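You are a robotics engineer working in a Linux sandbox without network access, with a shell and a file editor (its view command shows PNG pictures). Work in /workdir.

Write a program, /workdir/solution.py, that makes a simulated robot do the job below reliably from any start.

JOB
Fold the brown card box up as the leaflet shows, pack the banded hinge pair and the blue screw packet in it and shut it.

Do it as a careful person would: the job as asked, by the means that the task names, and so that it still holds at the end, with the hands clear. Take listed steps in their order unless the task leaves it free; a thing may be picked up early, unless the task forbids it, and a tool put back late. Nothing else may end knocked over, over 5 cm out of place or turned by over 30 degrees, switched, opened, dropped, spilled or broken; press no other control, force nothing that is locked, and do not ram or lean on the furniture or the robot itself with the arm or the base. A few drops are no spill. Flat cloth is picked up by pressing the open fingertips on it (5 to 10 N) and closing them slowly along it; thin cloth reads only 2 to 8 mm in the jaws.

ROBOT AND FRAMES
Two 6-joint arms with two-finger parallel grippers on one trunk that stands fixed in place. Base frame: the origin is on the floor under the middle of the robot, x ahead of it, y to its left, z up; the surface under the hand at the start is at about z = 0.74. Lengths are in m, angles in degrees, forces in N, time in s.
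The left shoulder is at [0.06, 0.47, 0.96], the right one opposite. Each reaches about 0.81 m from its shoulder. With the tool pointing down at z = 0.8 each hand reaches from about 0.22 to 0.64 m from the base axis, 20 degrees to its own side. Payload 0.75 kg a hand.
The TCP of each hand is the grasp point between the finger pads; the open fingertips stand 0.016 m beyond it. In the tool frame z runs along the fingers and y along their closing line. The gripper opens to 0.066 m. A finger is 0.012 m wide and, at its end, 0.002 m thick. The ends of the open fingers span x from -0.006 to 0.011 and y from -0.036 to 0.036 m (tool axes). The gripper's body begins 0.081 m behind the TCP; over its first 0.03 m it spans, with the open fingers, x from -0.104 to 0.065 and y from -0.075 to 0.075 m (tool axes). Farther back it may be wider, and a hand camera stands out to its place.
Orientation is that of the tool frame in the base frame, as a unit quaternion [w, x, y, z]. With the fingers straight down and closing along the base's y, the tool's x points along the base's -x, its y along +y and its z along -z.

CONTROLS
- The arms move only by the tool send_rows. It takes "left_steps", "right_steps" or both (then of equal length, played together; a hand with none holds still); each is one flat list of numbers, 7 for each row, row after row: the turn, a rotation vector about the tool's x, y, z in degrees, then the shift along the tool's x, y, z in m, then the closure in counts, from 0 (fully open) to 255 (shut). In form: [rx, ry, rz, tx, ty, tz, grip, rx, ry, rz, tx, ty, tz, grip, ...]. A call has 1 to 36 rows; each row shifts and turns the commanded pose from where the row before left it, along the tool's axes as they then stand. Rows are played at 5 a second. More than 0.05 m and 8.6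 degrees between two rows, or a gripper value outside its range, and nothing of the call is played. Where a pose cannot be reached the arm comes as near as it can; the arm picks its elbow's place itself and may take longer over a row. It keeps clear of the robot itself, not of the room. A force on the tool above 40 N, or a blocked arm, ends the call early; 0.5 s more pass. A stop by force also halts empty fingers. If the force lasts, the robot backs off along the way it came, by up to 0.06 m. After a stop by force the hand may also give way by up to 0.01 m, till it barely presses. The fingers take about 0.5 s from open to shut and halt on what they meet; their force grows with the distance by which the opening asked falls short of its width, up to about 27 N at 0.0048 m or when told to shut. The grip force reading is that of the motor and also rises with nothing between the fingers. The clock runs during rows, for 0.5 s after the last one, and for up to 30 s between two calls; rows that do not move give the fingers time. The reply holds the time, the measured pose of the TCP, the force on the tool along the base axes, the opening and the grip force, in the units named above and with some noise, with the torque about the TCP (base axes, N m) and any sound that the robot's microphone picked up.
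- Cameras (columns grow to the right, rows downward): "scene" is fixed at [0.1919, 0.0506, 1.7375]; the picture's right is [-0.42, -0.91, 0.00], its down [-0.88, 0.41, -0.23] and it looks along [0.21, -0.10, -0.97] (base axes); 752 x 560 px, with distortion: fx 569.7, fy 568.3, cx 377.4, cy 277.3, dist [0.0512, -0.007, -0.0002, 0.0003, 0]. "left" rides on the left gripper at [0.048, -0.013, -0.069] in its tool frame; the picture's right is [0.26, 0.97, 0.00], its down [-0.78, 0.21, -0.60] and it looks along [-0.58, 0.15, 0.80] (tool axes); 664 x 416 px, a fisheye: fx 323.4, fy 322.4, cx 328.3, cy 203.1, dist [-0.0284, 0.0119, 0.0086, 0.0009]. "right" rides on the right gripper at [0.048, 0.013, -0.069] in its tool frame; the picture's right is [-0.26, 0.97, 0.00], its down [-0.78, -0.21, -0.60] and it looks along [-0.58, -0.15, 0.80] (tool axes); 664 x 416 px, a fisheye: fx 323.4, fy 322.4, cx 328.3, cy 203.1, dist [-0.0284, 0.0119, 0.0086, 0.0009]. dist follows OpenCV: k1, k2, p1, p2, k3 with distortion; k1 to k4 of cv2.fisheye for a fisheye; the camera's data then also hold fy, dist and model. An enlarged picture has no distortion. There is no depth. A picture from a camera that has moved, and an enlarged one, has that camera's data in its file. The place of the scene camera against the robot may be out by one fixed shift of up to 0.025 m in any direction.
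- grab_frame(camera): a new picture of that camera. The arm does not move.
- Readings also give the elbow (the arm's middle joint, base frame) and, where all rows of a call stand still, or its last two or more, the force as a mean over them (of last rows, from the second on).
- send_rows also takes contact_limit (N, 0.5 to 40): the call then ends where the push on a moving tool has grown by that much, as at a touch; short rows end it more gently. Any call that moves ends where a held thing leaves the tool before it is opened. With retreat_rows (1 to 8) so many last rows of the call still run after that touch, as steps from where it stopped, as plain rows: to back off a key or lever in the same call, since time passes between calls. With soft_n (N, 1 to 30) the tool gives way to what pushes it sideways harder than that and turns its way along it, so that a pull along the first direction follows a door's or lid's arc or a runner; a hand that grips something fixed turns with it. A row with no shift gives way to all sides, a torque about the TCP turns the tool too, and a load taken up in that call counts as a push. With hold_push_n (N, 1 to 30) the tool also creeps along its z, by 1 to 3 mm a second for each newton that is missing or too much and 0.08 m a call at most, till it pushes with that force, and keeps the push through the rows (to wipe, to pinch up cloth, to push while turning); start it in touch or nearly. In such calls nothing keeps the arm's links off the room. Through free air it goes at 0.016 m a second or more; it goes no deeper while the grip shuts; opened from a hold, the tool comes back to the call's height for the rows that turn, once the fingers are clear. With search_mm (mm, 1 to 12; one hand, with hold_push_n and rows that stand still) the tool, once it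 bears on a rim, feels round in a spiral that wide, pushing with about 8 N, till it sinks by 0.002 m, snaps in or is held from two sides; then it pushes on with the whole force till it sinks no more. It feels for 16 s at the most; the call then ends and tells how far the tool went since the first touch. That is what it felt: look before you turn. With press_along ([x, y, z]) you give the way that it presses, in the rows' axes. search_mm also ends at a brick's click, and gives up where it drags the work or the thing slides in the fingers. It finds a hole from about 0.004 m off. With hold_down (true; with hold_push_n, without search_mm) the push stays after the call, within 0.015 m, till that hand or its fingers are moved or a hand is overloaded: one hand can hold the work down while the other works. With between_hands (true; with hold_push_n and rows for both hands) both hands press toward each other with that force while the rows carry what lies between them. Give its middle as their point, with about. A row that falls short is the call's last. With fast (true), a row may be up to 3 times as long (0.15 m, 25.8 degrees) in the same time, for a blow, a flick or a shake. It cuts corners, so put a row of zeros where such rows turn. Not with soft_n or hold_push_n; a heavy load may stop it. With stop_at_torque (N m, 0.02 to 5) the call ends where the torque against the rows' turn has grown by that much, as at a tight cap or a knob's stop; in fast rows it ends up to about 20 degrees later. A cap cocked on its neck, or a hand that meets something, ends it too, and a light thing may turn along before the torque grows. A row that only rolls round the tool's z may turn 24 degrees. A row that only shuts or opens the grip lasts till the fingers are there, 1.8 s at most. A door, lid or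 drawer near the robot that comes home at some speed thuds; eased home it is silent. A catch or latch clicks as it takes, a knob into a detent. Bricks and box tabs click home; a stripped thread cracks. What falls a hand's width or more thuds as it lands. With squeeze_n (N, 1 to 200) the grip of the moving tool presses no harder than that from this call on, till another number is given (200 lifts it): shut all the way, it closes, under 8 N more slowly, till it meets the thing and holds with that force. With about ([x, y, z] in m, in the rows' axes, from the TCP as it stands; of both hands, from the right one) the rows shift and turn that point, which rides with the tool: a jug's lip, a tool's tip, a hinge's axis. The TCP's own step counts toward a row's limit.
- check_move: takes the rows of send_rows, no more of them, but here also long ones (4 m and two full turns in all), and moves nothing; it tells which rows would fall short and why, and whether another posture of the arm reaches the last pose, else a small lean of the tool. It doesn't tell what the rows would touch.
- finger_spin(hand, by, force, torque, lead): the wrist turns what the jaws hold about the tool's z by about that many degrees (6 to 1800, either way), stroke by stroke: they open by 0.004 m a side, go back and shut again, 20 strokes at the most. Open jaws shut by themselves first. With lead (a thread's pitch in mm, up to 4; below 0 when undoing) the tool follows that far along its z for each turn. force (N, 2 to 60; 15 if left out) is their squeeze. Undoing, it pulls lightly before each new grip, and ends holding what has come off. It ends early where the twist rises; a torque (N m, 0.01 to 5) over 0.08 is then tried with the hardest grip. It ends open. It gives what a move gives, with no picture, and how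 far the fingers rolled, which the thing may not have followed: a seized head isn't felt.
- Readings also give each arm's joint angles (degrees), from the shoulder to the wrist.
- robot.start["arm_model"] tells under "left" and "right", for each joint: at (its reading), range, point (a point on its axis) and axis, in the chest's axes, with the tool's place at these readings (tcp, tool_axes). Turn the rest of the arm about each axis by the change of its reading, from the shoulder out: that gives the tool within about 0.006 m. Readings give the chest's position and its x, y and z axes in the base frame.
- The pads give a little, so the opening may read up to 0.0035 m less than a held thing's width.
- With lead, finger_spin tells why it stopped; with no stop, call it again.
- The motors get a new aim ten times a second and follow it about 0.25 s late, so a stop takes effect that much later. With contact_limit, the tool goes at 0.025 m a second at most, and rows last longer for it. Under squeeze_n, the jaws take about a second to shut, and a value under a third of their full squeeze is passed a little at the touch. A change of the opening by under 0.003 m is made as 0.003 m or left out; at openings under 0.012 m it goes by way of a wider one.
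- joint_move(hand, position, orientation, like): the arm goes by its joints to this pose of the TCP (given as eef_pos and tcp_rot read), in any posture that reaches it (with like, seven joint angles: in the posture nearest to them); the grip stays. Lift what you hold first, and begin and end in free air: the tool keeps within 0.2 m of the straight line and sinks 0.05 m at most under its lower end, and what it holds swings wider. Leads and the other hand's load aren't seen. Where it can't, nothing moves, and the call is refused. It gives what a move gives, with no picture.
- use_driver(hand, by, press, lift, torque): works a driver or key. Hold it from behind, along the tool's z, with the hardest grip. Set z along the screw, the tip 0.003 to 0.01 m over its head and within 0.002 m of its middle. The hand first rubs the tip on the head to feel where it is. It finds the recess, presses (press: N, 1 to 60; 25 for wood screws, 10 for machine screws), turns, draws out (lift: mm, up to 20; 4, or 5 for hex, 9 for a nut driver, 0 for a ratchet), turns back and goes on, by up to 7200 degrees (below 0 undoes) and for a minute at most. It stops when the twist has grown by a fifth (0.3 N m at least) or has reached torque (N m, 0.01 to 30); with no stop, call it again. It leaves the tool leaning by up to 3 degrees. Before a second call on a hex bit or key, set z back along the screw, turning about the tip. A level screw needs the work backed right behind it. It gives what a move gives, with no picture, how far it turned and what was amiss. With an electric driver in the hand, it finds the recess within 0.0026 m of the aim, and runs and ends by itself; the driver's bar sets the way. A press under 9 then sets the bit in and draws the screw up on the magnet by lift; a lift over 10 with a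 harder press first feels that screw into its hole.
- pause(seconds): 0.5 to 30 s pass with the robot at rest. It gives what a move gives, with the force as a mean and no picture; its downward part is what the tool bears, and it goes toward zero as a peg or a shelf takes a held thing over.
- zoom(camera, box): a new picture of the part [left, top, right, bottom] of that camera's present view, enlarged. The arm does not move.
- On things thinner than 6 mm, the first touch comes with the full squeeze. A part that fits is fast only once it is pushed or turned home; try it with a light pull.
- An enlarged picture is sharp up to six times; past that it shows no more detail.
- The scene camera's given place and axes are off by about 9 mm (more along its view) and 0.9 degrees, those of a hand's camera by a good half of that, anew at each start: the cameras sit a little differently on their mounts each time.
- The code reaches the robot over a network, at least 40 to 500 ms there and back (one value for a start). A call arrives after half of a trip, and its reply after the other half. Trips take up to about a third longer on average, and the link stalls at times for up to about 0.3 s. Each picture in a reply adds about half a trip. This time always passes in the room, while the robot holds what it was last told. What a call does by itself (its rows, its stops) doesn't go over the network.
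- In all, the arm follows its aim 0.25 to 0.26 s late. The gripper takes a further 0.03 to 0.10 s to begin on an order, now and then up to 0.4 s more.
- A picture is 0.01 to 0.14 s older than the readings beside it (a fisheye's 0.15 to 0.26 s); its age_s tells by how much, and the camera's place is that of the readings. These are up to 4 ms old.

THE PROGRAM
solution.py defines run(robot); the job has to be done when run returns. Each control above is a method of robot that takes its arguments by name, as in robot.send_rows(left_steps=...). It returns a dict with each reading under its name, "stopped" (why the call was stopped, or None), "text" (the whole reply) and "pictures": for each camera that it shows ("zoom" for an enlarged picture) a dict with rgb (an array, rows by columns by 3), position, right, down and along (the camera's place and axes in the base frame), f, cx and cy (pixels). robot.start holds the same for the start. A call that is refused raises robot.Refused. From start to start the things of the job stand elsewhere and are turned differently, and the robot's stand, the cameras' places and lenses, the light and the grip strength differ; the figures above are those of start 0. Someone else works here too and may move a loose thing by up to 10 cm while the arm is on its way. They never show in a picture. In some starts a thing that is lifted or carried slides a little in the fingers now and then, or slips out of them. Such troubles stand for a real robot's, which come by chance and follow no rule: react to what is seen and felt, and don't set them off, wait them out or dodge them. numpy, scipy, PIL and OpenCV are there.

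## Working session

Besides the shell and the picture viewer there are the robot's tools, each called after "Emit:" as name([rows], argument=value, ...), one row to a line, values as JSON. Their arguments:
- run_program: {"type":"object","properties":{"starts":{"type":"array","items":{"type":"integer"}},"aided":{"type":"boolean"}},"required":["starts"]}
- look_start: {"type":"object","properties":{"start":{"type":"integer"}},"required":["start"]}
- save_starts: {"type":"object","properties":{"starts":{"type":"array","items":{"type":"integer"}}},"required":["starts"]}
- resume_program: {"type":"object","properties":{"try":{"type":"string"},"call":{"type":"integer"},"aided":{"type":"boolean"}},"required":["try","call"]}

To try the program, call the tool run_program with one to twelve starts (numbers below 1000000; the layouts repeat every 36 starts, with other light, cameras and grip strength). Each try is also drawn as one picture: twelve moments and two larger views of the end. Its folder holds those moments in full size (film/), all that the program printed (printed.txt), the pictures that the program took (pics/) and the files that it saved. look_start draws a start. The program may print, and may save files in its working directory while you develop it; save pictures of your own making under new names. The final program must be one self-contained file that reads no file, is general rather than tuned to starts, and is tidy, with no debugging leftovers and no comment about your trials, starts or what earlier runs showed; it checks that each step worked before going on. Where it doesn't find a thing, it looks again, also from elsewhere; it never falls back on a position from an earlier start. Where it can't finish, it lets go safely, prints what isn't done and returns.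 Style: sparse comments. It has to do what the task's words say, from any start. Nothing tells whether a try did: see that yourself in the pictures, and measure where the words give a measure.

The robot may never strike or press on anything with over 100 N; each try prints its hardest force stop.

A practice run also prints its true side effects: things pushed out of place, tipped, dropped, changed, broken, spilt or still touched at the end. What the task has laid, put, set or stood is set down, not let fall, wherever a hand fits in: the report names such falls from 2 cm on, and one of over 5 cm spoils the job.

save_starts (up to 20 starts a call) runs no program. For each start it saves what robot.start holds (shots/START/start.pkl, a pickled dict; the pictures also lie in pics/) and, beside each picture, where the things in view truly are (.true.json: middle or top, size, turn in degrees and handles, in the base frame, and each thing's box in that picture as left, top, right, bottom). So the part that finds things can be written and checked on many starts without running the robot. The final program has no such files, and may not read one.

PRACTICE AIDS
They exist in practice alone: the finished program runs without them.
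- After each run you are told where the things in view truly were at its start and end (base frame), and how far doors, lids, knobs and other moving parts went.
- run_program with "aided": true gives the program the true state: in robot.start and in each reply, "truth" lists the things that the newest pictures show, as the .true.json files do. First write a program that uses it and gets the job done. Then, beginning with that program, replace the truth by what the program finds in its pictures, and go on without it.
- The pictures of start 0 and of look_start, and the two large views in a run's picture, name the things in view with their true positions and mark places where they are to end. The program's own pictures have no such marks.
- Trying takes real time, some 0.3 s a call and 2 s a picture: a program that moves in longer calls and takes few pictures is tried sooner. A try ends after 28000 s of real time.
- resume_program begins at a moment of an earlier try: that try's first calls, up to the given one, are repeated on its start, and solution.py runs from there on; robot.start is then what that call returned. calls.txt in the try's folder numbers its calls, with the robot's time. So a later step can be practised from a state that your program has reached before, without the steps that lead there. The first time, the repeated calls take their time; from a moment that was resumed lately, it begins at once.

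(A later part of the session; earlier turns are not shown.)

```bash
cd /workdir; cat src/c_eye.py src/d_look.py
```

```text
# ---------------------------------------------------------------- seeing

def picture_pose(picture):
    u, _, v = np.linalg.svd(np.array([picture['right'], picture['down'], picture['along']]).T)
    return 1000 * np.array(picture['position']), u @ v


def disc(radius):
    return cv2.getStructuringElement(cv2.MORPH_ELLIPSE, (2 * radius + 1, 2 * radius + 1))


def closed(mask, radius=2):
    return cv2.morphologyEx(mask.astype(np.uint8), cv2.MORPH_CLOSE, disc(radius))


def sample(image, uv, order=1):
    return ndimage.map_coordinates(image, [uv[:, 1], uv[:, 0]], order=order, mode='nearest')


class View:
    """A picture without distortion: what in it is card, and where its camera stood."""

    def __init__(self, picture, camera=None, q=None):
        self.camera, self.q = camera, q
        self.given = self.pose = picture_pose(picture)
        self.f = picture['f']
        fisheye = picture.get('model') == 'fisheye'
        self.size = (920, 620) if fisheye else picture['rgb'].shape[1::-1]
        self.centre = vec(*self.size) / 2 if fisheye else vec(picture['cx'], picture['cy'])
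        lens = np.array([[self.f, 0, picture['cx']], [0, picture.get('fy', self.f), picture['cy']], [0, 0, 1]])
        plain = np.array([[self.f, 0, self.centre[0]], [0, self.f, self.centre[1]], [0, 0, 1]])
        maps = (cv2.fisheye if fisheye else cv2).initUndistortRectifyMap(
            lens, np.array(picture.get('dist', np.zeros(5)), float), np.eye(3), plain, self.size, cv2.CV_32FC1)
        self.rgb = cv2.GaussianBlur(cv2.remap(picture['rgb'], *maps, cv2.INTER_LINEAR).astype(np.float32), (0, 0), 0.8)
        red, green, blue = self.rgb.transpose(2, 0, 1)
        unclipped = np.maximum(red, green * (green / (blue + 1)) ** 0.75)
        red = red + (unclipped - red) * np.clip((red - 235) / 12, 0, 1)
        self.light = red + green + blue
        self.bright = np.percentile(self.light, 90)
        warm = (red - blue) / (self.light + 20)
        grey = warm[(self.light > 0.4 * self.bright) & (warm < 0.09)]
        self.warm = warm - (np.median(grey) if len(grey) > 3000 else 0.01)
        self.card = closed(cv2.morphologyEx((self.warm > 0.072).astype(np.uint8), cv2.MORPH_OPEN, disc(1)))
        self.frame = cv2.remap(np.ones(picture['rgb'].shape[:2], np.uint8), *maps, cv2.INTER_NEAREST)
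        self.hide(self.blank())

    def hide(self, mask):
        """Takes out what is too dark or covered by the robot, and measures the distance to the card's outline."""
        dark = self.light < self.bright * np.where(np.abs(self.warm - 0.075) < 0.035, 0.3, 0.17)
        self.known = self.frame & (mask == 0) & (1 - cv2.morphologyEx(dark.astype(np.uint8), cv2.MORPH_OPEN, disc(2)))
        card, bare = self.known & self.card, self.known & (1 - self.card)
        self.distance = cv2.distanceTransform(1 - card, cv2.DIST_L2, 5) - cv2.distanceTransform(1 - bare, cv2.DIST_L2, 5)
        self.distance -= 0.5 * np.sign(self.distance)
        self.clear = cv2.erode(self.known, disc(4), borderValue=0)

    def project(self, points, pose=None):
        p, R = pose or self.pose
        c = (points - p) @ R
        return self.centre + self.f * c[:, :2] / np.maximum(c[:, 2:], 15)

    def blank(self):
        return np.zeros(self.size[::-1], np.uint8)

    def draw(self, box):
        mask = self.blank()
        for corners in box.place(CORNERS).values():
            cv2.fillConvexPoly(mask, cv2.convexHull(np.round(16 * self.project(corners)).astype(np.int32)), 1, shift=4)
        return mask

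    def outline(self, box):
        """The points of the box's edges that lie on its outline here, per panel."""
        inner = cv2.erode(closed(self.draw(box)), disc(1))
        chosen = {}
        for name, points in box.place(EDGES).items():
            uv = self.project(points)
            keep = (sample(inner, uv, 0) == 0) & (sample(self.clear, uv, 0) > 0)
            if keep.any():
                chosen[name] = EDGES[name][keep]
        return chosen

    def misses(self, box, outline, pose=None):
        if not outline:
            return np.zeros(0)
        return sample(self.distance, self.project(np.vstack(list(box.place(outline).values())), pose))

    def mismatch(self, box):
        return cv2.countNonZero((self.draw(box) ^ self.card) & self.known)

    def from_above(self, image, low, high, step, height=CARD):
        """The picture as a map of the plane at that height; rows run along x."""
        x, y = np.mgrid[low[0]:high[0]:step, low[1]:high[1]:step]
        uv = self.project(np.c_[x.ravel(), y.ravel(), np.full(x.size, TABLE + height)]).astype(np.float32).reshape(*x.shape, 2)
        return cv2.remap(image, uv[..., 0], uv[..., 1], cv2.INTER_LINEAR)

    def plan(self, box, low, step, size):
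        shape, eye = np.zeros((size, size), np.float32), self.pose[0]
        for corners in box.place(CORNERS).values():
            flat = eye + (corners - eye) * (eye[2] - TABLE - CARD) / np.maximum(eye[2] - corners[:, 2:], 20)
            cv2.fillConvexPoly(shape, cv2.convexHull(np.round(16 * (flat[:, 1::-1] - low[::-1]) / step).astype(np.int32)), 1, shift=4)
        return shape


def solve(residuals, x, spread, scale, rounds=4, start=None):
    """Robust Gauss-Newton with a prior of that spread about the start; residuals are in pixels."""
    x, spread = np.array(x, float), np.asarray(spread, float)
    start = x.copy() if start is None else start
    for _ in range(rounds):
        r = residuals(x)
        J = np.array([(residuals(x + d) - residuals(x - d)) / 0.3 for d in 0.15 * np.eye(len(x))]).T
        weight = 0.1 / (1 + (r / scale) ** 2) ** 2 / max(scale / 2, 1) ** 2
        x -= np.linalg.solve(J.T @ (weight[:, None] * J) + np.diag(spread ** -2), J.T @ (weight * r) + (x - start) / spread ** 2)
    return x


def search(views, box, reach, turns, step=4):
    """The best place for the box within that reach and among those turns."""
    low, high = box.origin[:2] - 340, box.origin[:2] + 340
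    maps = [view.from_above(view.known * (2 * view.card.astype(np.float32) - 1), low - reach, high + reach, step) for view in views]
    best = -np.inf, box
    for yaw in box.yaw + np.asarray(turns):
        shapes = [view.plan(box._replace(yaw=yaw), low, step, 680 // step) for view in views]
        score = sum(cv2.matchTemplate(seen, 2 * shape - cv2.dilate(shape, disc(3)), cv2.TM_CCORR) for seen, shape in zip(maps, shapes))
        i, j = np.unravel_index(score.argmax(), score.shape)
        if score[i, j] > best[0]:
            best = score[i, j], box._replace(x=box.x + i * step - reach, y=box.y + j * step - reach, yaw=wrap(yaw))
    return best[1]


def refine(views, box, names=(), scales=(10, 4, 2)):
    """Fits the box's place and the named creases to the outlines."""
    def at(x):
        return Box(*x[:3], box.angles).folded(dict(zip(names, x[3:])))

    x = start = vec(*box[:3], *map(box.angle, names))
    for scale in scales:
        outlines = [view.outline(at(x)) for view in views]
        x = solve(lambda x: np.concatenate([view.misses(at(x), outline) for view, outline in zip(views, outlines)]),
                  x, [15, 15, 6] + [8] * len(names), scale, 3, start)
    return at(x)


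def agreement(views, box, names=PANELS):
    """The share of the outline of the named panels that lies on the card's edge, and how much of it is in view."""
    misses = np.concatenate([view.misses(box, {n: p for n, p in view.outline(box).items() if n in names}) for view in views])
    return (np.mean(np.abs(misses) < 2) if len(misses) else 0.0), len(misses)


def track(views, box, names, reach):
    box = search(views, box, reach, range(-reach // 5, reach // 5 + 1, 3))
    for scales in ((10, 4), (4, 2)):
        for name in names:
            box = min((box.folded({name: a}) for a in range(0, 130, 4)), key=lambda b: sum(view.mismatch(b) for view in views))
        box = refine(views, box, names, scales)
    return box
# ---------------------------------------------------------------- looking and calibrating

PARKED = {'left': Way(vec(300, 450, 980), tool(-50, 15), OPEN), 'right': Way(vec(300, -330, 990), tool(50, 15), OPEN)}
FINGER = vec(*[(x, y, z) for z, xs, ys in ((16, (-4, 9), (33, 36)), (-45, (-22, 27), (33, 57)), (-81, (-17, 22), (33, 58)))
               for x in xs for y in ys])
LANDMARKS = vec((80, -175, CARD), (-80, -175, CARD), (135, 0, CARD), (-135, 0, CARD), (120, 230, CARD), (-120, 230, CARD))
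RIM = np.vstack([CORNERS[name][CORNERS[name][:, 2] > 0][1::2] for name in PANELS if 'ear' in name or 'wing' in name or 'tab' in name])
# Per hand: joint offsets, the camera's shift and turn, the outline's bias. For the scene camera the last three only.
HAND_SPREAD = vec(1.5, 1, 1, 2.5, 2, 3, 5, 5, 6, 0.5, 0.5, 0.5, 0.5)
SCENE_SPREAD = vec(20, 20, 20, 1, 1, 1, 0.5)


def other(hand):
    return HANDS[1 - HANDS.index(hand)]


class Looker(Rig):
    """Knows where the box is, and how the arms' readings differ from the truth."""

    box = None
    scene_error = np.zeros(6)

    def park(self, *hands):
        self.swing(**{h: PARKED[h] for h in hands})

    def in_free_air(self, hand, q):
        balls, others = self.arms[hand].balls(q), self.arms[other(hand)].balls(self.arms[other(hand)].q)
        x, _, z, r = balls.T
        apart = np.linalg.norm(balls[:, None, :3] - others[:, :3], axis=2) - r[:, None] - others[:, 3]
        return bool(np.all(z - r - TABLE > np.clip(1.7 * (x + r - 540), 140, 300)) and apart.min() > 40)

    def pose(self, view, errors=None):
        if view.camera in HANDS:
            return self.arms[view.camera].camera(view.q[view.camera], errors)
        errors = self.scene_error if errors is None else errors
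        return view.given[0] + errors[:3], view.given[1] @ turn(errors[3:6])

    def placed(self, view):
        """Gives the view its camera's place as now known, and hides the robot in it."""
        view.pose, mask = self.pose(view), view.blank()
        for hand, arm in self.arms.items():
            if hand == view.camera:
                for side in (1, -1):
                    cv2.fillConvexPoly(mask, cv2.convexHull(np.int32(view.project(FINGER * (1, side, 1), arm.seat()))), 1)
                continue
            balls = arm.balls(view.q[hand])
            depth = (balls[:, :3] - view.pose[0]) @ view.pose[1][:, 2]
            for (u, v), r, d in zip(view.project(balls[:, :3]), balls[:, 3], depth):
                if d > r:
                    cv2.circle(mask, (int(u), int(v)), int(view.f * r / d), 1, -1)
        view.hide(cv2.dilate(mask, disc(8)))
        return view

    def view(self, camera, around=None):
        """A new picture; the scene's is enlarged around the given points."""
        if around is None:
            picture = self.robot.grab_frame(camera=camera)['pictures'][camera]
        else:
            whole = self.robot.start['pictures'][camera]
            eye, axes = picture_pose(whole)
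            c = (around - eye - self.scene_error[:3]) @ axes
            uv, size = vec(whole['cx'], whole['cy']) + whole['f'] * c[:, :2] / c[:, 2:], vec(*whole['rgb'].shape[1::-1])
            span = size * np.clip(((np.ptp(uv, axis=0) + 90) / size).max(), 0.2, 0.98)
            corner = np.clip((uv.min(0) + uv.max(0) - span) / 2, 0, size - span - 1)
            picture = self.robot.zoom(camera=camera, box=[int(x) for x in (*corner, *corner + span)])['pictures']['zoom']
        return self.placed(View(picture, camera, {h: arm.joints(self.reading) for h, arm in self.arms.items()}))

    def stand(self, **ways):
        """Swings there and comes to rest."""
        self.play({h: self.arms[h].swing(way) + [way] * 2 for h, way in ways.items()})
        for hand in ways:
            self.settle(hand)

    def telling_ways(self, hand, count):
        """Ways to see the flat blank, each chosen to tell the most about the arm's errors that the others leave open."""
        arm, rim = self.arms[hand], self.box.point(RIM)
        sample_view = self.placed(View(self.robot.start['pictures'][hand], hand, {h: a.q for h, a in self.arms.items()}))
        window = cv2.erode(sample_view.frame, disc(30), borderValue=0)
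        for side in (1, -1):
            hull = cv2.convexHull(np.int32(sample_view.project(FINGER * (1, side, 1), arm.mount)))
            cv2.polylines(cv2.fillConvexPoly(window, hull, 0), [hull], True, 0, 50)
        choices = []
        for yaw, azimuth, tilt, distance in product(range(-150, 151, 30), range(0, 360, 45), (0, 22, 44), (290, 370, 480)):
            R = rz(azimuth) @ ry(-tilt) @ rz(-azimuth) @ tool(yaw, 0) @ ry(25)
            way = arm.gaze(rim.mean(0), R, distance)
            q = arm.joints_for(way.tip, way.R)
            if (tilt or not azimuth) and arm.within(q, 10) and way.tip[0] > 250 and self.in_free_air(hand, q):
                seen = rim[sample(window, sample_view.project(rim, arm.camera(q)), 0) > 0]
                if len(seen) > 0.5 * len(rim):
                    J = np.array([(sample_view.project(seen, arm.camera(q, d)) - sample_view.project(seen, arm.camera(q, -d))).ravel() / 0.2
                                  for d in 0.1 * np.eye(12)]).T
                    choices.append((way, q, J.T @ J / 3))
        known, last = np.diag(HAND_SPREAD[:12] ** -2), arm.q
        for _ in range(count):
            choices.sort(key=lambda c: np.abs(c[1] - last).max() / 250 - np.linalg.slogdet(known + c[2])[1])
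            for i, (way, q, gain) in enumerate(choices):
                if all(self.in_free_air(hand, p) for p in np.linspace(last, q, 8)):
                    known, last = known + gain, q
                    del choices[i]
                    yield way
                    break

    def calibrate(self):
        """The flat blank is the target: its outline in many views gives each joint's offset and each camera's place."""
        views = [self.view('scene', self.box.point(RIM))]
        for hand in HANDS:
            for way in self.telling_ways(hand, 9):
                self.stand(**{hand: way})
                views.append(self.view(hand))
            self.park(hand)
        return self.fit_cameras(views)

    def fit_cameras(self, views):
        part = {'left': slice(3, 16), 'right': slice(16, 29), 'scene': slice(29, 36)}

        def project(x, view, points):
            return view.project(Box(*x[:3], {}).point(points), self.pose(view, x[part[view.camera]]))

        def marks(x):
            return np.concatenate([(project(x, view, LANDMARKS) - seen).ravel() for view, seen in zip(views, apparent)])

        def edges(x):
            return np.concatenate([sample(view.distance, project(x, view, points)) + x[part[view.camera]][-1]
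                                   for view, points in zip(views, outlines)])

        def adopt(x):
            self.box, self.scene_error = Box(*x[:3], {}), x[part['scene']][:6]
            for hand, arm in self.arms.items():
                arm.offset, arm.mount_error = x[part[hand]][:6], x[part[hand]][6:12]

        apparent = [view.project(search([view], self.box, 96, range(-15, 16, 3)).point(LANDMARKS)) for view in views]
        x = start = np.r_[self.box[:3], np.zeros(33)]
        spread = np.r_[30, 30, 5, HAND_SPREAD, HAND_SPREAD, SCENE_SPREAD]
        for scale in (60, 20, 8):
            x = solve(marks, x, spread * 4, scale, 2, start)
        for scale in (10, 5, 2.5, 1.5):
            adopt(x)
            outlines = [np.vstack([np.zeros((0, 3)), *self.placed(view).outline(self.box).values()]) for view in views]
            x = solve(edges, x, spread, scale, 3, start)
        adopt(x)
        self.fits = [agreement([self.placed(view)], self.box)[0] for view in views]
        good = np.sort(self.fits)[2] > 0.6
        self.x = x
        if not good:
            adopt(start)
        for hand in HANDS:
            self.settle(hand)
        return good

    def find_blank(self):
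        view = self.view('scene')
        self.box = refine([view], search([view], Box(420, 150, 0, {}), 240, range(0, 360, 6), 8))
        return agreement([view], self.box)[0]

    def post(self, hand):
        """Where a free hand watches from: each looks along the box from its own end."""
        side = self.arms[hand].side
        target = vec(np.clip(self.box.x, 330, 440), self.box.y + (0 if side > 0 else 115), TABLE)
        return self.arms[hand].gaze(target, tool(92 * side, 18), 420)

    def survey(self, close):
        self.stand(**{h: self.post(h) for h in HANDS})
        corners = np.vstack(list(self.box.place(CORNERS).values()))
        return [self.view('scene', corners if close else None)] + [self.view(h) for h in HANDS]

    def look(self, *names):
        """Finds the box again, and the angles of the named creases; if it is not where it was left, the search widens."""
        for reach in (60, 180, 240, 60):
            self.views = self.survey(reach == 60)
            box = track(self.views, self.box, names, reach)
            if agreement(self.views, box)[0] < 0.45:
                names = (*names, *(n for n in ('far side', 'near side', 'front wall', 'back wall') if n not in names))
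                continue
            moved, self.box = norm(box.origin - self.box.origin), box
            if moved < 70:
                return
        raise Failed('the box is not found again')
```

```bash
cd /workdir; cat src/f_items.py; cat dev/drive.py dev/exp.py dev/t14.py dev/chk.py dev/aid2.py dev/tape.py dev/ed.py
```

```text
# ---------------------------------------------------------------- the things to pack

# The mark is the part that has a colour of its own: the hinge pair's band, and all of the packet.
Kind = namedtuple('Kind', 'name length width height mark')
HINGE, PACKET = Kind('hinge pair', 123, 43, 18, 62), Kind('screw packet', 72, 42, 22, 72)
MAP_LOW, MAP_HIGH, CELL = vec(170, -470), vec(760, 330), 1.5
TABLE_MIDDLE = vec(*product((290, 580), (-330, 330)))
# The part of the table that the box and the hands need for folding.
WORK_LOW, WORK_HIGH = vec(235, -60), vec(522, 500)
GRIP_HEIGHT, CARRY_HEIGHT, TALLEST = 3, 72, 135


class Item(namedtuple('Item', 'kind x y yaw')):
    @property
    def origin(self):
        return vec(self.x, self.y, TABLE)

    def footprint(self, ends=0, sides=0):
        a, b = self.kind.length / 2 + ends, self.kind.width / 2 + sides
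        return self.origin + vec(*product(np.linspace(-a, a, 17), np.linspace(-b, b, 9), [0])) @ rz(self.yaw).T


def cells(points):
    return (np.asarray(points)[:, 1::-1] - MAP_LOW[::-1]) / CELL


def covered(points, like):
    return cv2.fillConvexPoly(np.zeros(like.shape, np.uint8), cv2.convexHull(np.int32(cells(points))), 1)


def vote(views, height, test):
    """Maps of how far the views agree that the test holds in the plane at that height: from -1 to 1, and 0 where none sees."""
    total, count = 0, 0
    for view in views:
        blue, warm, known = (view.from_above(image, MAP_LOW, MAP_HIGH, CELL, height) for image in (view.rgb[..., 2], view.warm, view.known))
        grey = blue[(known > 0) & (np.abs(warm) < 0.04) & (covered(TABLE_MIDDLE, known) > 0)]
        if len(grey) > 500:
            level = np.median(grey)
            around = cv2.medianBlur(np.uint8(np.where(known, blue, level)), 85)
            total, count = total + known * (2 * np.float32(test(blue / level, blue / (around + 1.0), warm)) - 1), count + known
    return np.float32(total / np.maximum(count, 1))


def looks_blue(light, contrast, warm):
    return [closed(warm < -0.13, 4)] * 2


def looks_banded(light, contrast, warm):
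    """Paler than what lies around it, and cream or printed on."""
    pale = (contrast > 1.24) & (warm > -0.07) & (warm < 0.125)
    body = closed(pale, 4)
    return body, body & ((warm > 0.035) | cv2.dilate(body & ~pale, disc(4)))


def looks_bare(light, contrast, warm):
    return (np.abs(warm) < 0.05) & (light > 0.5) & (light < 1.6)


def recognise(views, kind):
    """The best match of the thing's top, or None."""
    maps, best, half = vote(views, kind.height, looks_banded if kind is HINGE else looks_blue), (0.55, None), 54
    if np.ndim(maps) < 3:
        return None
    x, y = CELL * np.mgrid[-half:half + 1, -half:half + 1]
    for yaw in range(0, 180, 2):
        along, across = np.abs(x * cos(yaw) + y * sin(yaw)), np.abs(y * cos(yaw) - x * sin(yaw))
        mark, body, halo = ((along < length / 2 + rim) & (across < kind.width / 2 + rim)
                            for length, rim in ((kind.mark, 0), (kind.length, 0), (kind.length, 9)))
        score = sum(cv2.matchTemplate(seen, np.float32(mark / mark.sum() - rest / rest.sum()) / 4, cv2.TM_CCORR)
                    for seen, rest in zip(maps, (halo & ~body, halo & ~mark)))
        if score.max() > best[0]:
            place = MAP_LOW + CELL * (half + vec(*np.unravel_index(score.argmax(), score.shape)))
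            best = score.max(), Item(kind, *place, yaw)
    return best[1]


class Packer(Folder):
    """Finds the things to pack, and moves them with the right hand."""

    def scan(self):
        """Views of the table beside the box."""
        self.park('left')
        views = []
        for x, y, azimuth in ((470, -30, 75), (400, -130, 10), (500, -200, 25)):
            self.stand(right=self.arms['right'].gaze(vec(x, y, TABLE), tool(azimuth, 0), 400))
            views += [self.view('right'), self.view('scene')]
        return views

    def map_table(self):
        """Finds both things, the bare table, and how far each point is from whatever else stands on it."""
        for _ in range(2):
            views = self.scan()
            self.items = {kind: recognise(views, kind) for kind in (HINGE, PACKET)}
            if all(self.items.values()):
                break
        else:
            raise Failed('the things to pack are not found')
        votes = vote(views, 0, looks_bare)
        self.bare = closed((votes > -0.3) & (votes != 0), 3)
        self.bare |= cv2.dilate(self.under_box(self.box), disc(6))
        for item in self.items.values():
            self.bare |= covered(item.footprint(12, 12), self.bare)
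        standing = cv2.erode(closed((self.bare == 0) & (votes < 0), 10), disc(14))
        self.room = CELL * cv2.distanceTransform(1 - standing, cv2.DIST_L2, 5)

    def under_box(self, box):
        return np.bitwise_or.reduce([covered(corners, self.bare) for corners in box.place(CORNERS).values()])

    def find(self, kind):
        """Looks closely where the thing was last, and all over the table if it is not there."""
        arm, item = self.arms['right'], self.items[kind]
        for _ in range(3):
            azimuth = 10 if self.in_box(item) else atan(*(item.origin - arm.shoulder)[1::-1])
            ways = (arm.gaze(item.origin, tool(azimuth, tilt), 290) for tilt in range(0, 41, 5))
            self.stand(right=next((way for way in ways if arm.reaches(*way[:2])), PARKED['right']))
            seen = recognise([self.view('right')], kind)
            if seen and norm(seen.origin - item.origin) < 25:
                self.items[kind] = seen
                return seen
            item = seen or recognise(self.scan(), kind) or item
        raise Failed(f'the {kind.name} is not found')

    def in_box(self, item):
        return bool(np.all(np.abs(self.box.local(item.footprint())[:, :2]) < (93, 77)))

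    def clearance(self, way):
        arm = self.arms['right']
        balls = arm.balls(arm.solve(way))
        balls = balls[balls[:, 2] - balls[:, 3] < TABLE + TALLEST]
        return min(np.min(sample(self.room, cells(balls)) - balls[:, 3]), 40)

    def grasp(self, item):
        """The upright grip across the thing that keeps best clear, or None where it is out of reach."""
        arm, ways = self.arms['right'], [Way(item.origin + GRIP_HEIGHT * Z, tool(item.yaw + a, 0), OPEN) for a in (0, 180)]
        ways = [way for way in ways if all(arm.reaches(way.tip + up * Z, way.R) for up in (0, CARRY_HEIGHT + 15))]
        return max(ways, key=lambda way: self.clearance(way) + 5 * way.R[:, 0] @ (-0.7, -0.7, 0), default=None)

    def free_spot(self, item, keep_out):
        """The nearest place where the thing is out of the way and can be gripped, and to which it can be brought."""
        rest = self.items[PACKET if item.kind is HINGE else HINGE]
        free = self.bare & (1 - covered(rest.footprint(6, 6), self.bare))
        path = free & (1 - self.under_box(self.box))
        carried = self.grasp(item) is not None
        goals = [Item(item.kind, *p) for p in product(range(300, 580, 8), range(-330, -30, 8), (0, 45, 90, 135) if carried else [item.yaw])]
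        goals.sort(key=lambda goal: norm(goal.origin - item.origin) + abs(wrap(goal.yaw - item.yaw, 180)) / 3)
        for least, goal in product((5, -15), goals):
            if sample(keep_out, cells(goal.footprint(8, 8)), 0).any() or not sample(path, cells(goal.footprint(6, 17)), 0).all():
                continue
            way, line = self.grasp(goal), np.linspace(item.footprint(), goal.footprint(), 12).reshape(-1, 3)
            if way and self.arms['right'].reaches(way.tip + (8, 8, 80), way.R) and self.clearance(way) > least \
                    and np.mean(sample(self.bare if carried else path, cells(line), 0)) > 0.98:
                return goal
        raise Failed(f'there is no free place for the {item.kind.name}')

    def drag(self, item, goal):
        """Draws a thing that is too far away to grip by pressing on its top."""
        tips = [place.origin + item.kind.height * Z for place in (item, goal)]
        R = self.arms['right'].leaning(tips, 0, 57)
        if R is None:
            raise Failed(f'the {item.kind.name} is out of reach')
        first, last = (Way(tip + 6 * abs(R[2, 0]) * Z, R, 16, -8 * Z) for tip in tips)
        self.come('right', relaxed(first), Z * 90)
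        self.move('right', relaxed(first), first, speed=3, rows=3)
        self.move('right', last, speed=7)
        self.move('right', shifted(last, -np.clip(self.miss('right'), -20, 20) * (1, 1, 0)), rows=4)
        self.items[item.kind] = goal
        self.leave('right')

    def carry(self, item, goal, down):
        """Grips the thing, and sets it down at that way."""
        grip, up = self.grasp(item), CARRY_HEIGHT * Z
        self.come('right', grip, up + 15 * Z, 30)
        self.move('right', grip, speed=6)
        if self.miss('right')[2] > 7:
            raise Upset('a finger has landed on something')
        self.move('right', grip._replace(gap=0), rows=7, squeeze_n=200)
        width = self.gap('right')
        if not 14 < width < 50:
            raise Upset(f'the {item.kind.name} is not in the grip')
        down = down._replace(gap=0)
        try:
            for way, speed in ((shifted(grip._replace(gap=0), up), 10), (shifted(down, up), 18), (shifted(down, up), 5), (shifted(down, 9 * Z), 8)):
                self.move('right', way, speed=speed, carrying=True)
                self.settle('right')
                if self.gap('right') < 8:
                    raise Upset(f'the {item.kind.name} has slipped out')
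            self.move('right', down._replace(force=-4 * Z), speed=2, rows=5)
            if self.miss('right')[2] > 11:
                raise Upset(f'the {item.kind.name} does not reach the bottom')
        except Upset:
            self.put_back(grip)
            raise
        self.items[item.kind] = goal
        self.move('right', down._replace(gap=width + 11), rows=5)
        self.leave('right', -100 * down.R[:, 2])

    def put_back(self, grip):
        """Sets what the hand still holds down where it was taken."""
        way = relaxed(self.arms['right'].way)._replace(gap=0)
        if self.gap('right') > 8:
            self.move('right', way._replace(tip=vec(*way.tip[:2], TABLE + CARRY_HEIGHT + 10)),
                      shifted(grip._replace(gap=0), CARRY_HEIGHT * Z), grip._replace(gap=0, force=-4 * Z), speed=8)

    def shift(self, item, keep_out):
        goal = self.free_spot(item, keep_out)
        if self.grasp(item):
            self.carry(item, goal, self.grasp(goal))
        else:
            self.drag(item, goal)

    def put_in(self, item, y):
        """Lays the thing along the box; the hand leans as little as its reach allows."""
        ways = (self.at((0, y, CARD + GRIP_HEIGHT + item.kind.width / 2 * sin(lean)), rx(lean) @ tool(0, 0)) for lean in range(0, 21, 2))
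        way = next((way for way in ways if self.arms['right'].reaches(way.tip + CARRY_HEIGHT * Z, way.R)), None)
        if way is None:
            raise Upset('the box is out of reach')
        self.carry(item, Item(item.kind, *way.tip[:2], self.box.yaw), way)
"""Dev only: runs the job with a log of every move, and of the tracker's error against the truth."""
import sys,os,pickle,traceback;sys.path.insert(0,'/workdir/dev')
from aid2 import *
from tape import Count
import prog
LOG=None
def log(*a): print(*a,file=LOG,flush=True)
NAMES={HINGE:'banded hinge pair',PACKET:'blue screw packet'}
class Dev(Job):
    cheat=True;I={};bias=np.zeros(3);said={};seen='';T=None
    def note(s,r):
        super().note(r);s.seen+=r['text']+'\n';s.true(r)
    def true(s,r):
        s.I={**s.I,**{n:t for n,t in truth(r).items() if n in NAMES.values()}};b=true_box(r)
        if b: s.T=b._replace(angles={**(s.T.angles if s.T else {}),**b.angles})
    def play(s,paths,**k):
        try: super().play(paths,**k)
        except Upset as e: s.seen+='UPSET '+str(e)[:60]+'\n';raise
        finally:
            f=sys._getframe(1)
            while f.f_code.co_name in('move','swing','stand','park','come','leave','survey'): f=f.f_back
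            s.say(f'{f.f_code.co_name}/{sys._getframe(1).f_code.co_name[:2]}',*paths)
    def say(s,tag,*hs):
        r=s.reading
        odd=[l.replace('the held thing left the tool; the commanded pose is now the measured one','SLIP').replace('stopped in row','row')[:130] for l in s.seen.split('\n') if l.strip() and not l.startswith(('left_','right_','chest','t:','truth','left joints','right joints','stops so','hardest press'))];s.seen=''
        ch={n:v for n,v in (s.T.angles if s.T else {}).items() if abs(v-s.said.get(n,0))>2};s.said={**s.said,**ch}
        log(s.robot.n,tag,*[f"|{h[0]} e{s.miss(h).round().astype(int).tolist()} F{np.round(r[h+'_wrist_force']).astype(int).tolist()} w{s.gap(h):.0f}/{r[h+'_gripper_force']:.0f}".replace(', ',',') for h in hs],
            *[f'{short(n)}{v:.0f}' for n,v in ch.items()],*([f'@{s.T.x:.0f},{s.T.y:.0f},{s.T.yaw:.1f}'] if s.T else []),*['!'+x for x in odd])
    def view(s,*a,**k):
        v=super().view(*a,**k);s.true(s.robot.last);return v
    def look(s,*names,**k):
        before=s.box;super().look(*names,**k);T=s.T
        if T is None: log('LOOK',np.array(s.box[:3]),*[f'{short(n)}{s.box.angle(n):.0f}' for n in names]);return
        T=Box(*(s.bias+T[:3]),T.angles);e=np.array(s.box[:3])-T[:3];e[2]=wrap(e[2]);d={n:s.box.angle(n)-T.angle(n) for n in PANELS}
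        bad=np.abs(e).max()>6 or any(abs(d[n])>8 for n in names)
        log('LOOK',s.robot.n,'t%.0f'%s.reading['t'],e,*[f'{short(n)}{T.angle(n):.0f}{d[n]:+.0f}' for n in PANELS if n in names or abs(d[n])>12],'BAD'*int(bad),'agree %.2f'%agreement(s.views,s.box)[0])
        s.looks.append((s.robot.n,tuple(before),names,tuple(T)));pickle.dump(s.looks,open('looks.pkl','wb'))
        if s.cheat: s.box=T if bad else s.box.folded({n:T.angle(n) for n in d if abs(d[n])>12})
    def tell(s,tag,it):
        t=s.I.get(NAMES[it.kind]);log(tag,s.robot.n,it.kind.name[:5],np.array(it[1:]),*([np.array(it[1:3])-1000*np.array(t['centre'][:2]),'%.0f'%wrap(it.yaw-t['yaw'],180),'z%.0f tilt%s'%(1000*t['centre'][2],t.get('tilt'))] if t else []))
    def find(s,kind):
        it=super().find(kind);s.tell('FIND',it);return it
    def free_spot(s,*a):
        it=super().free_spot(*a);log('SPOT',np.array(it[1:]),'clear %.0f'%s.clearance(s.grasp(it)));return it
    def map_table(s):
        super().map_table()
        for it in s.items.values(): s.tell('MAP',it)
        cv2.imwrite('map.png',np.uint8(np.dstack([s.bare*200,s.needed_room()*150,(s.room==0)*255]))[::-1,::-1])
    def attempt(s,*m):
        def wrapped(f):
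            try: f()
            except Upset as e: log('ATTEMPT',e);raise
        super().attempt(*[lambda f=f:wrapped(f) for f in m])
STAGES=['get_ready','clear_way','raise_sides','fold_ears','fold_front','crease_lid','raise_lid','pack','shut']
def drive(robot,cls=Dev,last=None,skip=()):
    global LOG;LOG=open('log.txt','w');c=Count(robot);j=cls(c);j.looks=[];j.true(c.start);on=c.stage is None
    if not on:
        stage,run=c.stage.split('@');d=pickle.load(open(f'/workdir/runs/{run}/state_{stage}.pkl','rb'));j.__dict__.update(d);j.box=Box(*j.box)
    try:
        for name in STAGES:
            on=on or name==stage
            if not on or name in skip or not hasattr(j,name): continue
            log('##',name,c.n,'t%.0f'%j.reading['t'])
            if j.box: pickle.dump({**{k:v for k,v in j.__dict__.items() if k not in('robot','views','I','reading','looks','heard')},'box':tuple(j.box)},open(f'state_{name}.pkl','wb'))
            getattr(j,name)()
            if name=='get_ready' and j.T: j.bias=wrap(np.array(j.box[:3])-j.T[:3])
            if name=='get_ready': log('CAL',np.round(j.fits,2).tolist(),np.array(j.box[:3])-j.T[:3] if j.T else '','\n',j.x[3:16],'\n',j.x[16:29],'\n',j.x[29:])
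            if name==last: break
        print('DONE',name,'t%.0f'%j.reading['t'])
    except Failed as e: print('FAILED',name,e);log('FAILED',name,e)
    except Exception: print(traceback.format_exc()[-900:])
"""Dev only: a job resumed in mid stage, with the calibration of an earlier try."""
from drive import *
import drive as D
def resumed(robot,cls=Dev):
    D.LOG=open('log.txt','w');c=Count(robot);j=cls(c);j.looks=[];stage,run=c.stage.split('@')
    d=pickle.load(open(f'/workdir/runs/{run}/state_{stage}.pkl','rb'));j.__dict__.update(d);j.true(c.start);j.said={}
    j.box=Box(*(j.bias+j.T[:3]),j.T.angles)
    for h,a in j.arms.items(): a.restart(c.start);a.way=a.way._replace(gap=OPEN)
    pickle.dump(d,open(f'state_{stage}.pkl','wb'))
    return j
def guarded(f):
    def run(robot):
        try: f(robot)
        except Failed as e: log('FAILED',e)
        except Exception: print(traceback.format_exc()[-900:])
    return run
import sys;sys.path.insert(0,'/workdir/dev')
from aid2 import *
from tape import load,unpack
def tip(run,a,b):
    T=load(run);old=None
    for i in range(a,min(b,len(T))):
        n,k,r=T[i];B=true_box(r)
        if not B or 'inner wall' not in B.angles: continue
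        f,w,n_=[B.angle(x) for x in FRONT]
        C=vec(-71.6-50.1*cos(f)-6.6*cos(f+w),1.5+50.1*sin(f)+6.6*sin(f+w));t=f+w+n_
        E=C+49.7*vec(-cos(t),sin(t))
        print(i,'%.1f %.1f %.1f tot %.1f'%(f,w,n_,w+n_),'C',C,'end',E,'w%.1f'%(1000*r['right_grip_width']),'ears %.1f %.1f'%(B.angle('far front ear'),B.angle('near front ear')),'click'*('click' in r['text']))
if __name__=='__main__': tip(sys.argv[1],int(sys.argv[2]),int(sys.argv[3]))
"""Dry run: reach, joint limits, and clearance between the arms and to the table."""
import sys;sys.path.insert(0,'/workdir/dev')
from aid2 import *
import os, hand, itertools, pickle
from scipy.spatial import cKDTree
def cloud(P):
    out=[P]
    for i,j in itertools.combinations(range(len(P)),2):
        n=int(norm(P[i]-P[j])/8)+1;out.append(P[i]+(P[j]-P[i])*np.linspace(0,1,n+1)[:,None])
    A=np.vstack(out);return A[np.unique((A/6).round(),axis=0,return_index=True)[1]]
CL={}
def body(arm,way):
    g=int(round(way.gap/6)*6)
    if g not in CL: CL[g]={n:cloud(P*1000)-TIP for n,P in hand.parts(g/1000).items()}
    B={n:(way.tip+P@way.R.T,0) for n,P in CL[g].items()};pts=arm.chain(arm.q)[3];B['arm']=(np.linspace(pts[3],pts[2],20),45);return B
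class Fake:
    n=0;stage=None
    def __init__(s): s.start=pickle.load(open('/workdir/shots/25/start.pkl','rb'))
    def __getattr__(s,n): return lambda **k: s.start
class Dry(Job):
    worst={};rows=0
    def play(s,paths,**k):
        n=max(len(p) for p in paths.values());s.rows+=n+4
        for i in range(n):
            for h,p in paths.items():
                a=s.arms[h];q0=a.q;a.row(p[min(i,len(p)-1)]);w=a.way
                s.low(h[0]+' limit',min((a.q-LOWEST).min(),(HIGHEST-a.q).min()),'q%d'%(1+np.minimum(a.q-LOWEST,HIGHEST-a.q).argmin()));s.low(h[0]+' jump',-np.abs(a.q-q0).max())
                s.low(h[0]+' reach',606-norm(a.chain(a.q)[3][3]-a.shoulder));s.low(h[0]+' q5',abs(a.q[4]))
                B=body(a,w);s.low(h[0]+' table',*min((P[:,2].min()-r-TABLE,n) for n,(P,r) in B.items() if n[0]!='f'))
                s.low(h[0]+' body',min((P[P[:,2]<860,0].min(initial=999)-r for P,r in B.values()))-172)
                if h=='right':
                    rod=np.array([(x,-168,z) for x in range(337,490,10) for z in(770,800,830,868)]);T=cKDTree(rod);s.low('r rod',*min((T.query(P,distance_upper_bound=90)[0].min()-r,n) for n,(P,r) in B.items()))
            if i%2==0 and norm(s.arms['left'].way.tip-s.arms['right'].way.tip)<400:
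                A,B=(body(a,a.way) for a in s.arms.values())
                T={m:(cKDTree(P),r) for m,(P,r) in B.items()};s.low('hands',*min((t.query(P,distance_upper_bound=40+r+r2)[0].min()-r-r2,n+'/'+m) for n,(P,r2) in A.items() for m,(t,r) in T.items()))
        f=sys._getframe(1)
        while f.f_code.co_name in('move','swing','stand','park','come','leave','survey'): f=f.f_back
        lim={'limit':5,'jump':-14,'reach':10,'q5':8,'table':12,'body':12,'hands':25,'rod':20}
        bad=[f'{k} {v:.0f}{n}' for k,(v,n) in s.worst.items() if v<lim[k.split()[-1]]]
        if bad: print(f.f_code.co_name,f.f_lineno,bad)
        s.worst.clear()
    def low(s,k,v,n=''):
        if v<s.worst.get(k,(1e9,))[0]: s.worst[k]=(v,n)
    def settle(s,h): pass
    def miss(s,h): return np.zeros(3)
    def gap(s,h): return s.arms[h].way.gap or 9
    def attempt(s,*m):
        for f in m: f()
    def lock_front(s): super().lock_front();s.box=s.box.folded({'front wall':90})
    def look(s,*names,**k):
        s.stand(**{h:s.post(h) for h in HANDS})
        for n in names:
            a=s.box.angle(n);s.box=s.box.folded({n:{'front wall':max(a,47),'inner wall':35,'back wall':max(a,36),'lid':a}.get(n,next((b for b in(20,38,64,95) if b>a+1),95))})
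if __name__=='__main__':
    j=Dry(Fake());j.box=Box(*eval(os.environ.get('B','420,120,17')),{});j.outer_x=int(sys.argv[1]);j.park(*HANDS)
    for n in sys.argv[2:] or ['raise_sides','fold_ears','fold_front','crease_lid','raise_lid','shut']: print('##',n,j.rows//5);getattr(j,n)()
"""Dev only: truth access and printing."""
import numpy as np
from prog import *
np.set_printoptions(precision=1,suppress=True,linewidth=200)
PIV={'back wall':(0,71.6),'near side':(-86.5,0),'front wall':(0,-71.6),'far side':(86.5,0)}
def rename(n): return n.replace('brown card box ','').replace('left','near').replace('right','far').replace('lid wing','wing').replace('lid flap','flap')
def truth(r): return {rename(t['name']):t for t in r.get('truth',[])}
def true_box(r):
    T=truth(r)
    if 'brown card box' not in T: return None
    A=[(0,0)];B=[T['brown card box']['centre'][:2]]
    for n,v in PIV.items():
        if n in T: A.append(v);B.append(T[n]['pivot'][:2])
    A=np.array(A,float);B=np.array(B)*1000;a=A-A.mean(0);b=B-B.mean(0)
    yaw=atan((a[:,0]*b[:,1]-a[:,1]*b[:,0]).sum(),(a*b).sum()) if len(A)>2 else T['brown card box']['yaw']
    return Box(*(B.mean(0)-rz(yaw)[:2,:2]@A.mean(0)),yaw,{n:t['now'] for n,t in T.items() if 'now' in t and n in PANELS})
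def short(n): return ''.join(x[0] for x in n.split()) if ' ' in n else n
def overlay(view,box,scale=.6):
    im=np.clip(view.rgb,0,255).astype(np.uint8)[...,::-1].copy();im[view.known==0]//=3
    for c in cv2.findContours(view.card,cv2.RETR_LIST,cv2.CHAIN_APPROX_NONE)[0]: im[c[:,0,1],c[:,0,0]]=(255,160,0)
    if box is not None:
        o=view.outline(box)
        if o:
            for (u,v),m in zip(view.project(np.vstack(list(box.place(o).values()))),view.misses(box,o)): cv2.circle(im,(int(round(u)),int(round(v))),1,(0,255,0) if abs(m)<2 else (0,0,255),-1)
    return cv2.resize(im,(int(920*scale),int(620*scale)),interpolation=cv2.INTER_AREA)
def sheet(ims,n=3,path='/tmp/a.png'):
    ims=list(ims)
    while len(ims)%n: ims.append(ims[0]*0)
    cv2.imwrite(path,np.vstack([np.hstack(ims[i:i+n]) for i in range(0,len(ims),n)]))
"""Dev only: records a try's replies, and on resume_program replays them so the program regains its own state."""
import pickle, os, sys, glob, builtins, numpy as np, cv2, copy
def pack(r):
    r=dict(r);r['pictures']={k:{**c,'rgb':cv2.imencode('.png',c['rgb'],[cv2.IMWRITE_PNG_COMPRESSION,1])[1]} for k,c in r.get('pictures',{}).items()};return r
def unpack(r):
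    r=dict(r);r['pictures']={k:{**c,'rgb':cv2.imdecode(c['rgb'],1)} for k,c in r['pictures'].items()};return r
def load(run):
    f=open(glob.glob(f'/workdir/runs/{run}*/tape.pkl')[0],'rb');out=[]
    while 1:
        try: out.append(pickle.load(f))
        except EOFError: return out
class Tape:
    def __init__(s,robot,old=None):
        s.robot=robot;s.old=old or [];s.n=0;s.out=open('tape.pkl','wb') if robot else None;s.say=builtins.print;s.warned=False
        if robot:
            s.Refused=robot.Refused
            if robot.start['t']>0:
                run,n=open('/workdir/dev/resume.txt').read().split();s.old=load(run)[:int(n)+1]
                assert abs(s.old[-1][2]['t']-robot.start['t'])<0.6,(s.old[-1][2]['t'],robot.start['t'])
                builtins.print=lambda *a,**k: s.say(*a,**k) if s.n>=len(s.old)-1 else None
        else: s.Refused=RuntimeError
        s.start=unpack(s.old[0][2]) if s.old else robot.start
        s.keep('start',{},s.start)
    def keep(s,name,k,r):
        if s.out: pickle.dump((name,k,pack(r)),s.out);s.out.flush()
    def __getattr__(s,name):
        def call(**k):
            if s.n+1<len(s.old):
                s.n+=1;n0,k0,r=s.old[s.n];assert n0==name,(s.n,n0,name)
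                for a in k:
                    if a.endswith('steps') and not s.warned and (a not in k0 or len(k[a])!=len(k0[a]) or np.abs(np.array(k[a])-k0[a]).max()>1e-3): s.say('REPLAY DIFFERS at call',s.n);s.warned=True
                if s.out: pickle.dump((n0,k0,r),s.out)
                return unpack(r)
            if not s.robot: raise SystemExit('tape ends')
            r=getattr(s.robot,name)(**k);s.n+=1;s.keep(name,k,r);return r
        return call

class Count:
    """No replay: only records, numbering the calls on from the resumed one."""
    def __init__(s,robot):
        s.robot=robot;s.start=robot.start;s.Refused=robot.Refused;s.stage,s.n=None,0;s.out=open('tape.pkl','wb')
        if robot.start['t']>0: s.stage,n=open('/workdir/dev/resume.txt').read().split();s.n=int(n)
        if s.stage: s.start={**s.start,'pictures':unpack(pickle.load(open(f"/workdir/runs/{s.stage.split('@')[1]}/tape.pkl",'rb'))[2])['pictures']}
        for i in range(s.n+1): pickle.dump(('start',{},pack(s.start) if i in(0,s.n) else {**s.start,'pictures':{}}),s.out)
    def __getattr__(s,name):
        def call(**k):
            r=s.last=getattr(s.robot,name)(**k);s.n+=1;pickle.dump((name,k,pack(r)),s.out);s.out.flush();return r
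        return call
def sub(f,a,b):
    s=open(f).read();assert s.count(a)==1,(f,a,s.count(a));open(f,'w').write(s.replace(a,b))
def between(f,a,b,new):
    s=open(f).read();i=s.index(a);j=s.index(b,i) if b else len(s);open(f,'w').write(s[:i]+new+s[j:])
```

```bash
cd /workdir; ls runs; ls runs/045*; ls start0/pics
```

```text
003_start1
004_start1
005_start25
006_start25
007_start25
007_start8
008_start25
009_start25
010_start25
011_start14
011_start25
011_start3
012_start25
013_start25
014_start25
015_start25
016_start25
017_start25
018_start25
019_start25
020_start25
021_start25
022_start25
023_start25
024_start25
025_start25
026_start25
027_start25
028_start25
029_start25
030_start25
031_start25
032_start25
033_start25
034_start25
035_start25
036_start25
037_start12
037_start19
037_start25
037_start27
037_start31
037_start33
037_start5
037_start8
038_start0
038_start24
038_start33
038_start8
039_start0
039_start22
039_start24
039_start8
040_start0
040_start11
040_start12
040_start27
041_start0
042_start0
043_start0
044_start0
045_start0
calls.txt
film
film.png
log.txt
looks.pkl
pics
printed.txt
solution.py
state_fold_front.pkl
tape.pkl
000_left.json
000_left.png
000_right.json
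000_right.png
000_scene.json
000_scene.png
```

```bash
cd /workdir; cat runs/045_start0/log.txt; python dev/t14.py 045 333 400; ls pics shots | head -40; ls runs/045_start0/film
```

```text
334 hold/sw |l e[-2,-2,-1] F[1,0,2] w8/0 |r e[1,1,-1] F[3,2,0] w66/0 nbe90 ns80 fw46 fbe90 nfe89 fs85 wt2 iw16 ffe93 @356,147,-1.4
335 hold/mo |l e[2,-1,2] F[-2,1,2] w1/0 @356,147,-1.4
336 hold/mo |l e[-1,1,-1] F[2,-1,21] w1/0 @356,147,-1.4
337 roll_front/sw |r e[0,-1,-3] F[-2,-3,2] w30/0 @356,147,-1.4
338 roll_front/mo |r e[0,3,1] F[-3,-3,2] w30/0 @356,147,-1.4
339 roll_front/mo |r e[3,-2,0] F[-2,-5,2] w30/0 fw84 @356,147,-1.4
340 roll_front/mo |r e[1,-5,-6] F[-3,-5,2] w30/0 fw90 @356,147,-1.4
341 roll_front/mo |r e[1,-3,-3] F[0,-2,6] w46/1 nfe97 wt14 iw33 ffe106 @356,147,-1.4
342 roll_front/mo |r e[1,-1,2] F[1,0,7] w50/2 wt25 iw39 @356,147,-1.4
343 roll_front/mo |r e[0,-1,1] F[-1,1,8] w49/3 fw87 nfe90 wt39 iw55 ffe94 @356,147,-1.4
344 roll_front/mo |r e[0,2,4] F[3,4,7] w37/4 iw67 @356,147,-1.4
345 roll_front/mo |r e[-1,0,3] F[0,5,4] w22/10 ns83 wt30 iw93 @356,147,-1.4
346 rock/mo |r e[0,-1,1] F[-1,-2,5] w16/25 fw89 iw107 ffe90 @356,147,-1.4
347 rock/mo |r e[0,-1,1] F[-1,-1,4] w14/20 iw113 @356,147,-1.4
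348 rock/mo |r e[0,0,1] F[-2,-5,6] w13/16 ns86 iw116 @356,147,-1.4
349 rock/mo |r e[0,-1,0] F[-3,-2,3] w11/26 wt34 iw123 @356,147,-1.4
350 bring_near/mo |l e[-4,3,-4] F[0,0,-2] w1/0 @356,147,-1.4
351 bring_near/mo |r e[0,-1,0] F[0,-1,7] w10/27 @356,147,-1.4
352 tow/to |l e[2,2,0] F[-1,2,2] w1/0 |r e[1,1,0] F[4,6,2] w10/27 fs87 iw125 @345,65,-1.3
353 tow/to |l e[1,2,-1] F[2,-1,-2] w1/0 |r e[1,-1,0] F[3,6,1] w10/27 wt37 @344,62,-1.4
354 bring_near/mo |l e[-1,3,0] F[0,1,16] w1/0 @344,60,-1.4
355 rock/mo |r e[0,0,0] F[0,1,6] w9/27 wt43 @344,60,-1.3
356 rock/mo |r e[0,-1,0] F[-1,0,5] w9/27 wt50 @344,60,-1.3
357 rock/mo |r e[0,0,0] F[-2,-3,7] w9/27 ns88 wt55 iw122 @344,60,-1.3
358 rock/mo |r e[0,0,0] F[-2,-1,4] w9/27 wt58 @344,60,-1.3
359 rock/mo |r e[0,1,1] F[-3,-3,4] w10/27 @344,60,-1.3
360 rock/mo |r e[0,1,1] F[-2,-5,6] w10/27 @344,60,-1.3
ATTEMPT the right hand cannot reach its work
361 back_out/mo |l e[0,4,0] F[-2,2,6] w11/0 @342,60,-0.2
362 back_out/mo |l e[1,2,-1] F[3,-2,-3] w13/0 nbe81 fbe84 @342,60,0.0
363 back_out/mo |l e[1,1,1] F[-1,-1,-2] w13/0 @342,60,0.0
364 back_out/mo |r e[-2,-3,-6] F[2,7,2] w23/2 wt48 iw111 @341,54,-0.4
365 look/st |l e[1,1,-3] F[2,0,-2] w66/0 |r e[2,1,-1] F[3,2,-1] w66/0 ns83 fw52 nfe88 wt33 iw75 @342,51,0.6
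LOOK 368 t969 [ 0.9 -1.5 -0.8] fw52+2  agree 0.78
333 45.8 2.4 15.6 tot 18.0 C [-110.9   42.3] end [-132.9   86.9] w65.9 ears 93.0 89.1 
334 45.8 2.4 15.6 tot 18.0 C [-110.9   42.3] end [-132.9   86.9] w65.9 ears 93.0 89.1 
335 45.8 2.4 15.6 tot 18.0 C [-110.9   42.3] end [-132.9   86.9] w65.9 ears 93.0 89.1 
336 45.8 2.4 15.6 tot 18.0 C [-110.9   42.3] end [-132.9   86.9] w65.9 ears 93.0 89.1 
337 45.8 2.4 15.6 tot 18.0 C [-110.9   42.3] end [-132.9   86.9] w30.0 ears 93.0 89.1 
338 45.8 2.4 15.6 tot 18.0 C [-110.9   42.3] end [-132.9   86.9] w30.0 ears 93.0 89.1 
339 84.5 4.0 17.1 tot 21.1 C [-76.6  58. ] end [-63.2 105.8] w29.8 ears 93.0 89.1 
340 89.7 4.3 17.5 tot 21.8 C [-71.4  58.2] end [-53.2 104.4] w29.8 ears 92.9 89.5 
341 91.5 14.2 32.6 tot 46.8 C [-68.5  57.9] end [-31.4  91. ] w46.5 ears 106.4 97.3 
342 91.6 24.8 38.9 tot 63.7 C [-67.3  57.5] end [-22.1  78.3] w50.3 ears 107.5 98.0 
343 86.8 38.7 54.6 tot 93.3 C [-70.6  56.9] end [-20.9  56.8] w48.6 ears 93.8 90.1 
344 85.4 36.9 67.2 tot 104.1 C [-72.1  57. ] end [-23.1  48.8] w37.0 ears 93.7 88.6 
345 87.9 30.0 92.9 tot 122.9 C [-70.3  57.4] end [-27.7  32. ] w21.7 ears 91.9 89.2 
346 89.0 28.2 107.3 tot 135.5 C [-69.5  57.5] end [-34.   22.6] w16.1 ears 90.2 89.4 
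347 89.3 28.5 112.8 tot 141.3 C [-69.1  57.4] end [-37.6  19. ] w14.3 ears 89.9 89.5 
348 89.5 31.7 115.9 tot 147.6 C [-68.6  57.2] end [-41.6  15.5] w12.9 ears 89.6 89.5 
349 90.1 34.5 123.0 tot 157.5 C [-67.8  57. ] end [-48.8  11.1] w10.6 ears 89.7 89.7 
350 90.4 34.6 124.6 tot 159.2 C [-67.5  57. ] end [-50.1  10.4] w10.3 ears 89.9 89.9 
351 90.4 34.8 124.8 tot 159.6 C [-67.4  57. ] end [-50.4  10.3] w10.3 ears 89.9 89.9 
352 90.4 36.2 125.1 tot 161.3 C [-67.3  56.9] end [-51.7   9.7] w10.1 ears 89.9 89.9 
353 90.4 36.8 125.1 tot 161.9 C [-67.3  56.9] end [-52.1   9.5] w9.9 ears 89.9 89.9 
354 90.5 36.2 125.5 tot 161.7 C [-67.2  56.9] end [-52.    9.6] w9.9 ears 89.9 89.9 
355 90.5 42.7 124.5 tot 167.2 C [-66.6  56.4] end [-56.1   7.9] w9.1 ears 89.9 89.9 
356 90.5 49.6 123.2 tot 172.8 C [-66.1  55.8] end [-60.3   6.5] w8.6 ears 89.9 89.9 
357 90.6 55.4 121.8 tot 177.2 C [-65.6  55.3] end [-63.7   5.6] w8.6 ears 90.0 90.0 
358 90.5 58.5 120.7 tot 179.2 C [-65.5  55. ] end [-65.2   5.3] w8.9 ears 90.0 90.0 
359 90.5 59.2 120.2 tot 179.4 C [-65.5  54.9] end [-65.4   5.2] w9.7 ears 90.0 90.0 
360 90.5 59.4 120.1 tot 179.5 C [-65.5  54.9] end [-65.5   5.2] w10.3 ears 90.0 90.0 
361 90.5 59.3 120.1 tot 179.4 C [-65.5  54.9] end [-65.4   5.2] w10.3 ears 90.0 90.0 
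362 90.5 59.2 120.2 tot 179.4 C [-65.5  54.9] end [-65.4   5.2] w10.3 ears 90.0 90.0 
363 90.5 59.2 120.2 tot 179.4 C [-65.5  54.9] end [-65.4   5.2] w10.3 ears 90.0 90.0 
364 89.0 48.0 111.0 tot 159.0 C [-67.6  56.1] end [-49.  10.] w22.8 ears 89.5 89.5 
365 52.4 33.2 74.9 tot 108.1 C [-102.7   47.8] end [-55.8  64.4] w65.5 ears 89.6 87.7 
pics:

shots:
0
1
10
11
12
13
14
15
16
17
18
19
2
20
21
22
23
24
25
26
27
28
29
3
30
31
32
33
34
35
4
5
6
7
8
9
00_901s.png
01_901s.png
02_901s.png
03_949s.png
04_949s.png
05_949s.png
06_949s.png
07_949s.png
08_949s.png
09_969s.png
10_969s.png
11_969s.pngTraceback (most recent call last):
  File "/workdir/dev/t14.py", line 13, in <module>
    if __name__=='__main__': tip(sys.argv[1],int(sys.argv[2]),int(sys.argv[3]))
                             ~~~^^^^^^^^^^^^^^^^^^^^^^^^^^^^^^^^^^^^^^^^^^^^^^^
  File "/workdir/dev/t14.py", line 12, in tip
    print(i,'%.1f %.1f %.1f tot %.1f'%(f,w,n_,w+n_),'C',C,'end',E,'w%.1f'%(1000*r['right_grip_width']),'ears %.1f %.1f'%(B.angle('far front ear'),B.angle('near front ear')),'click'*('click' in r['text']))
                                                                                ~^^^^^^^^^^^^^^^^^^^^
KeyError: 'right_grip_width'
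```

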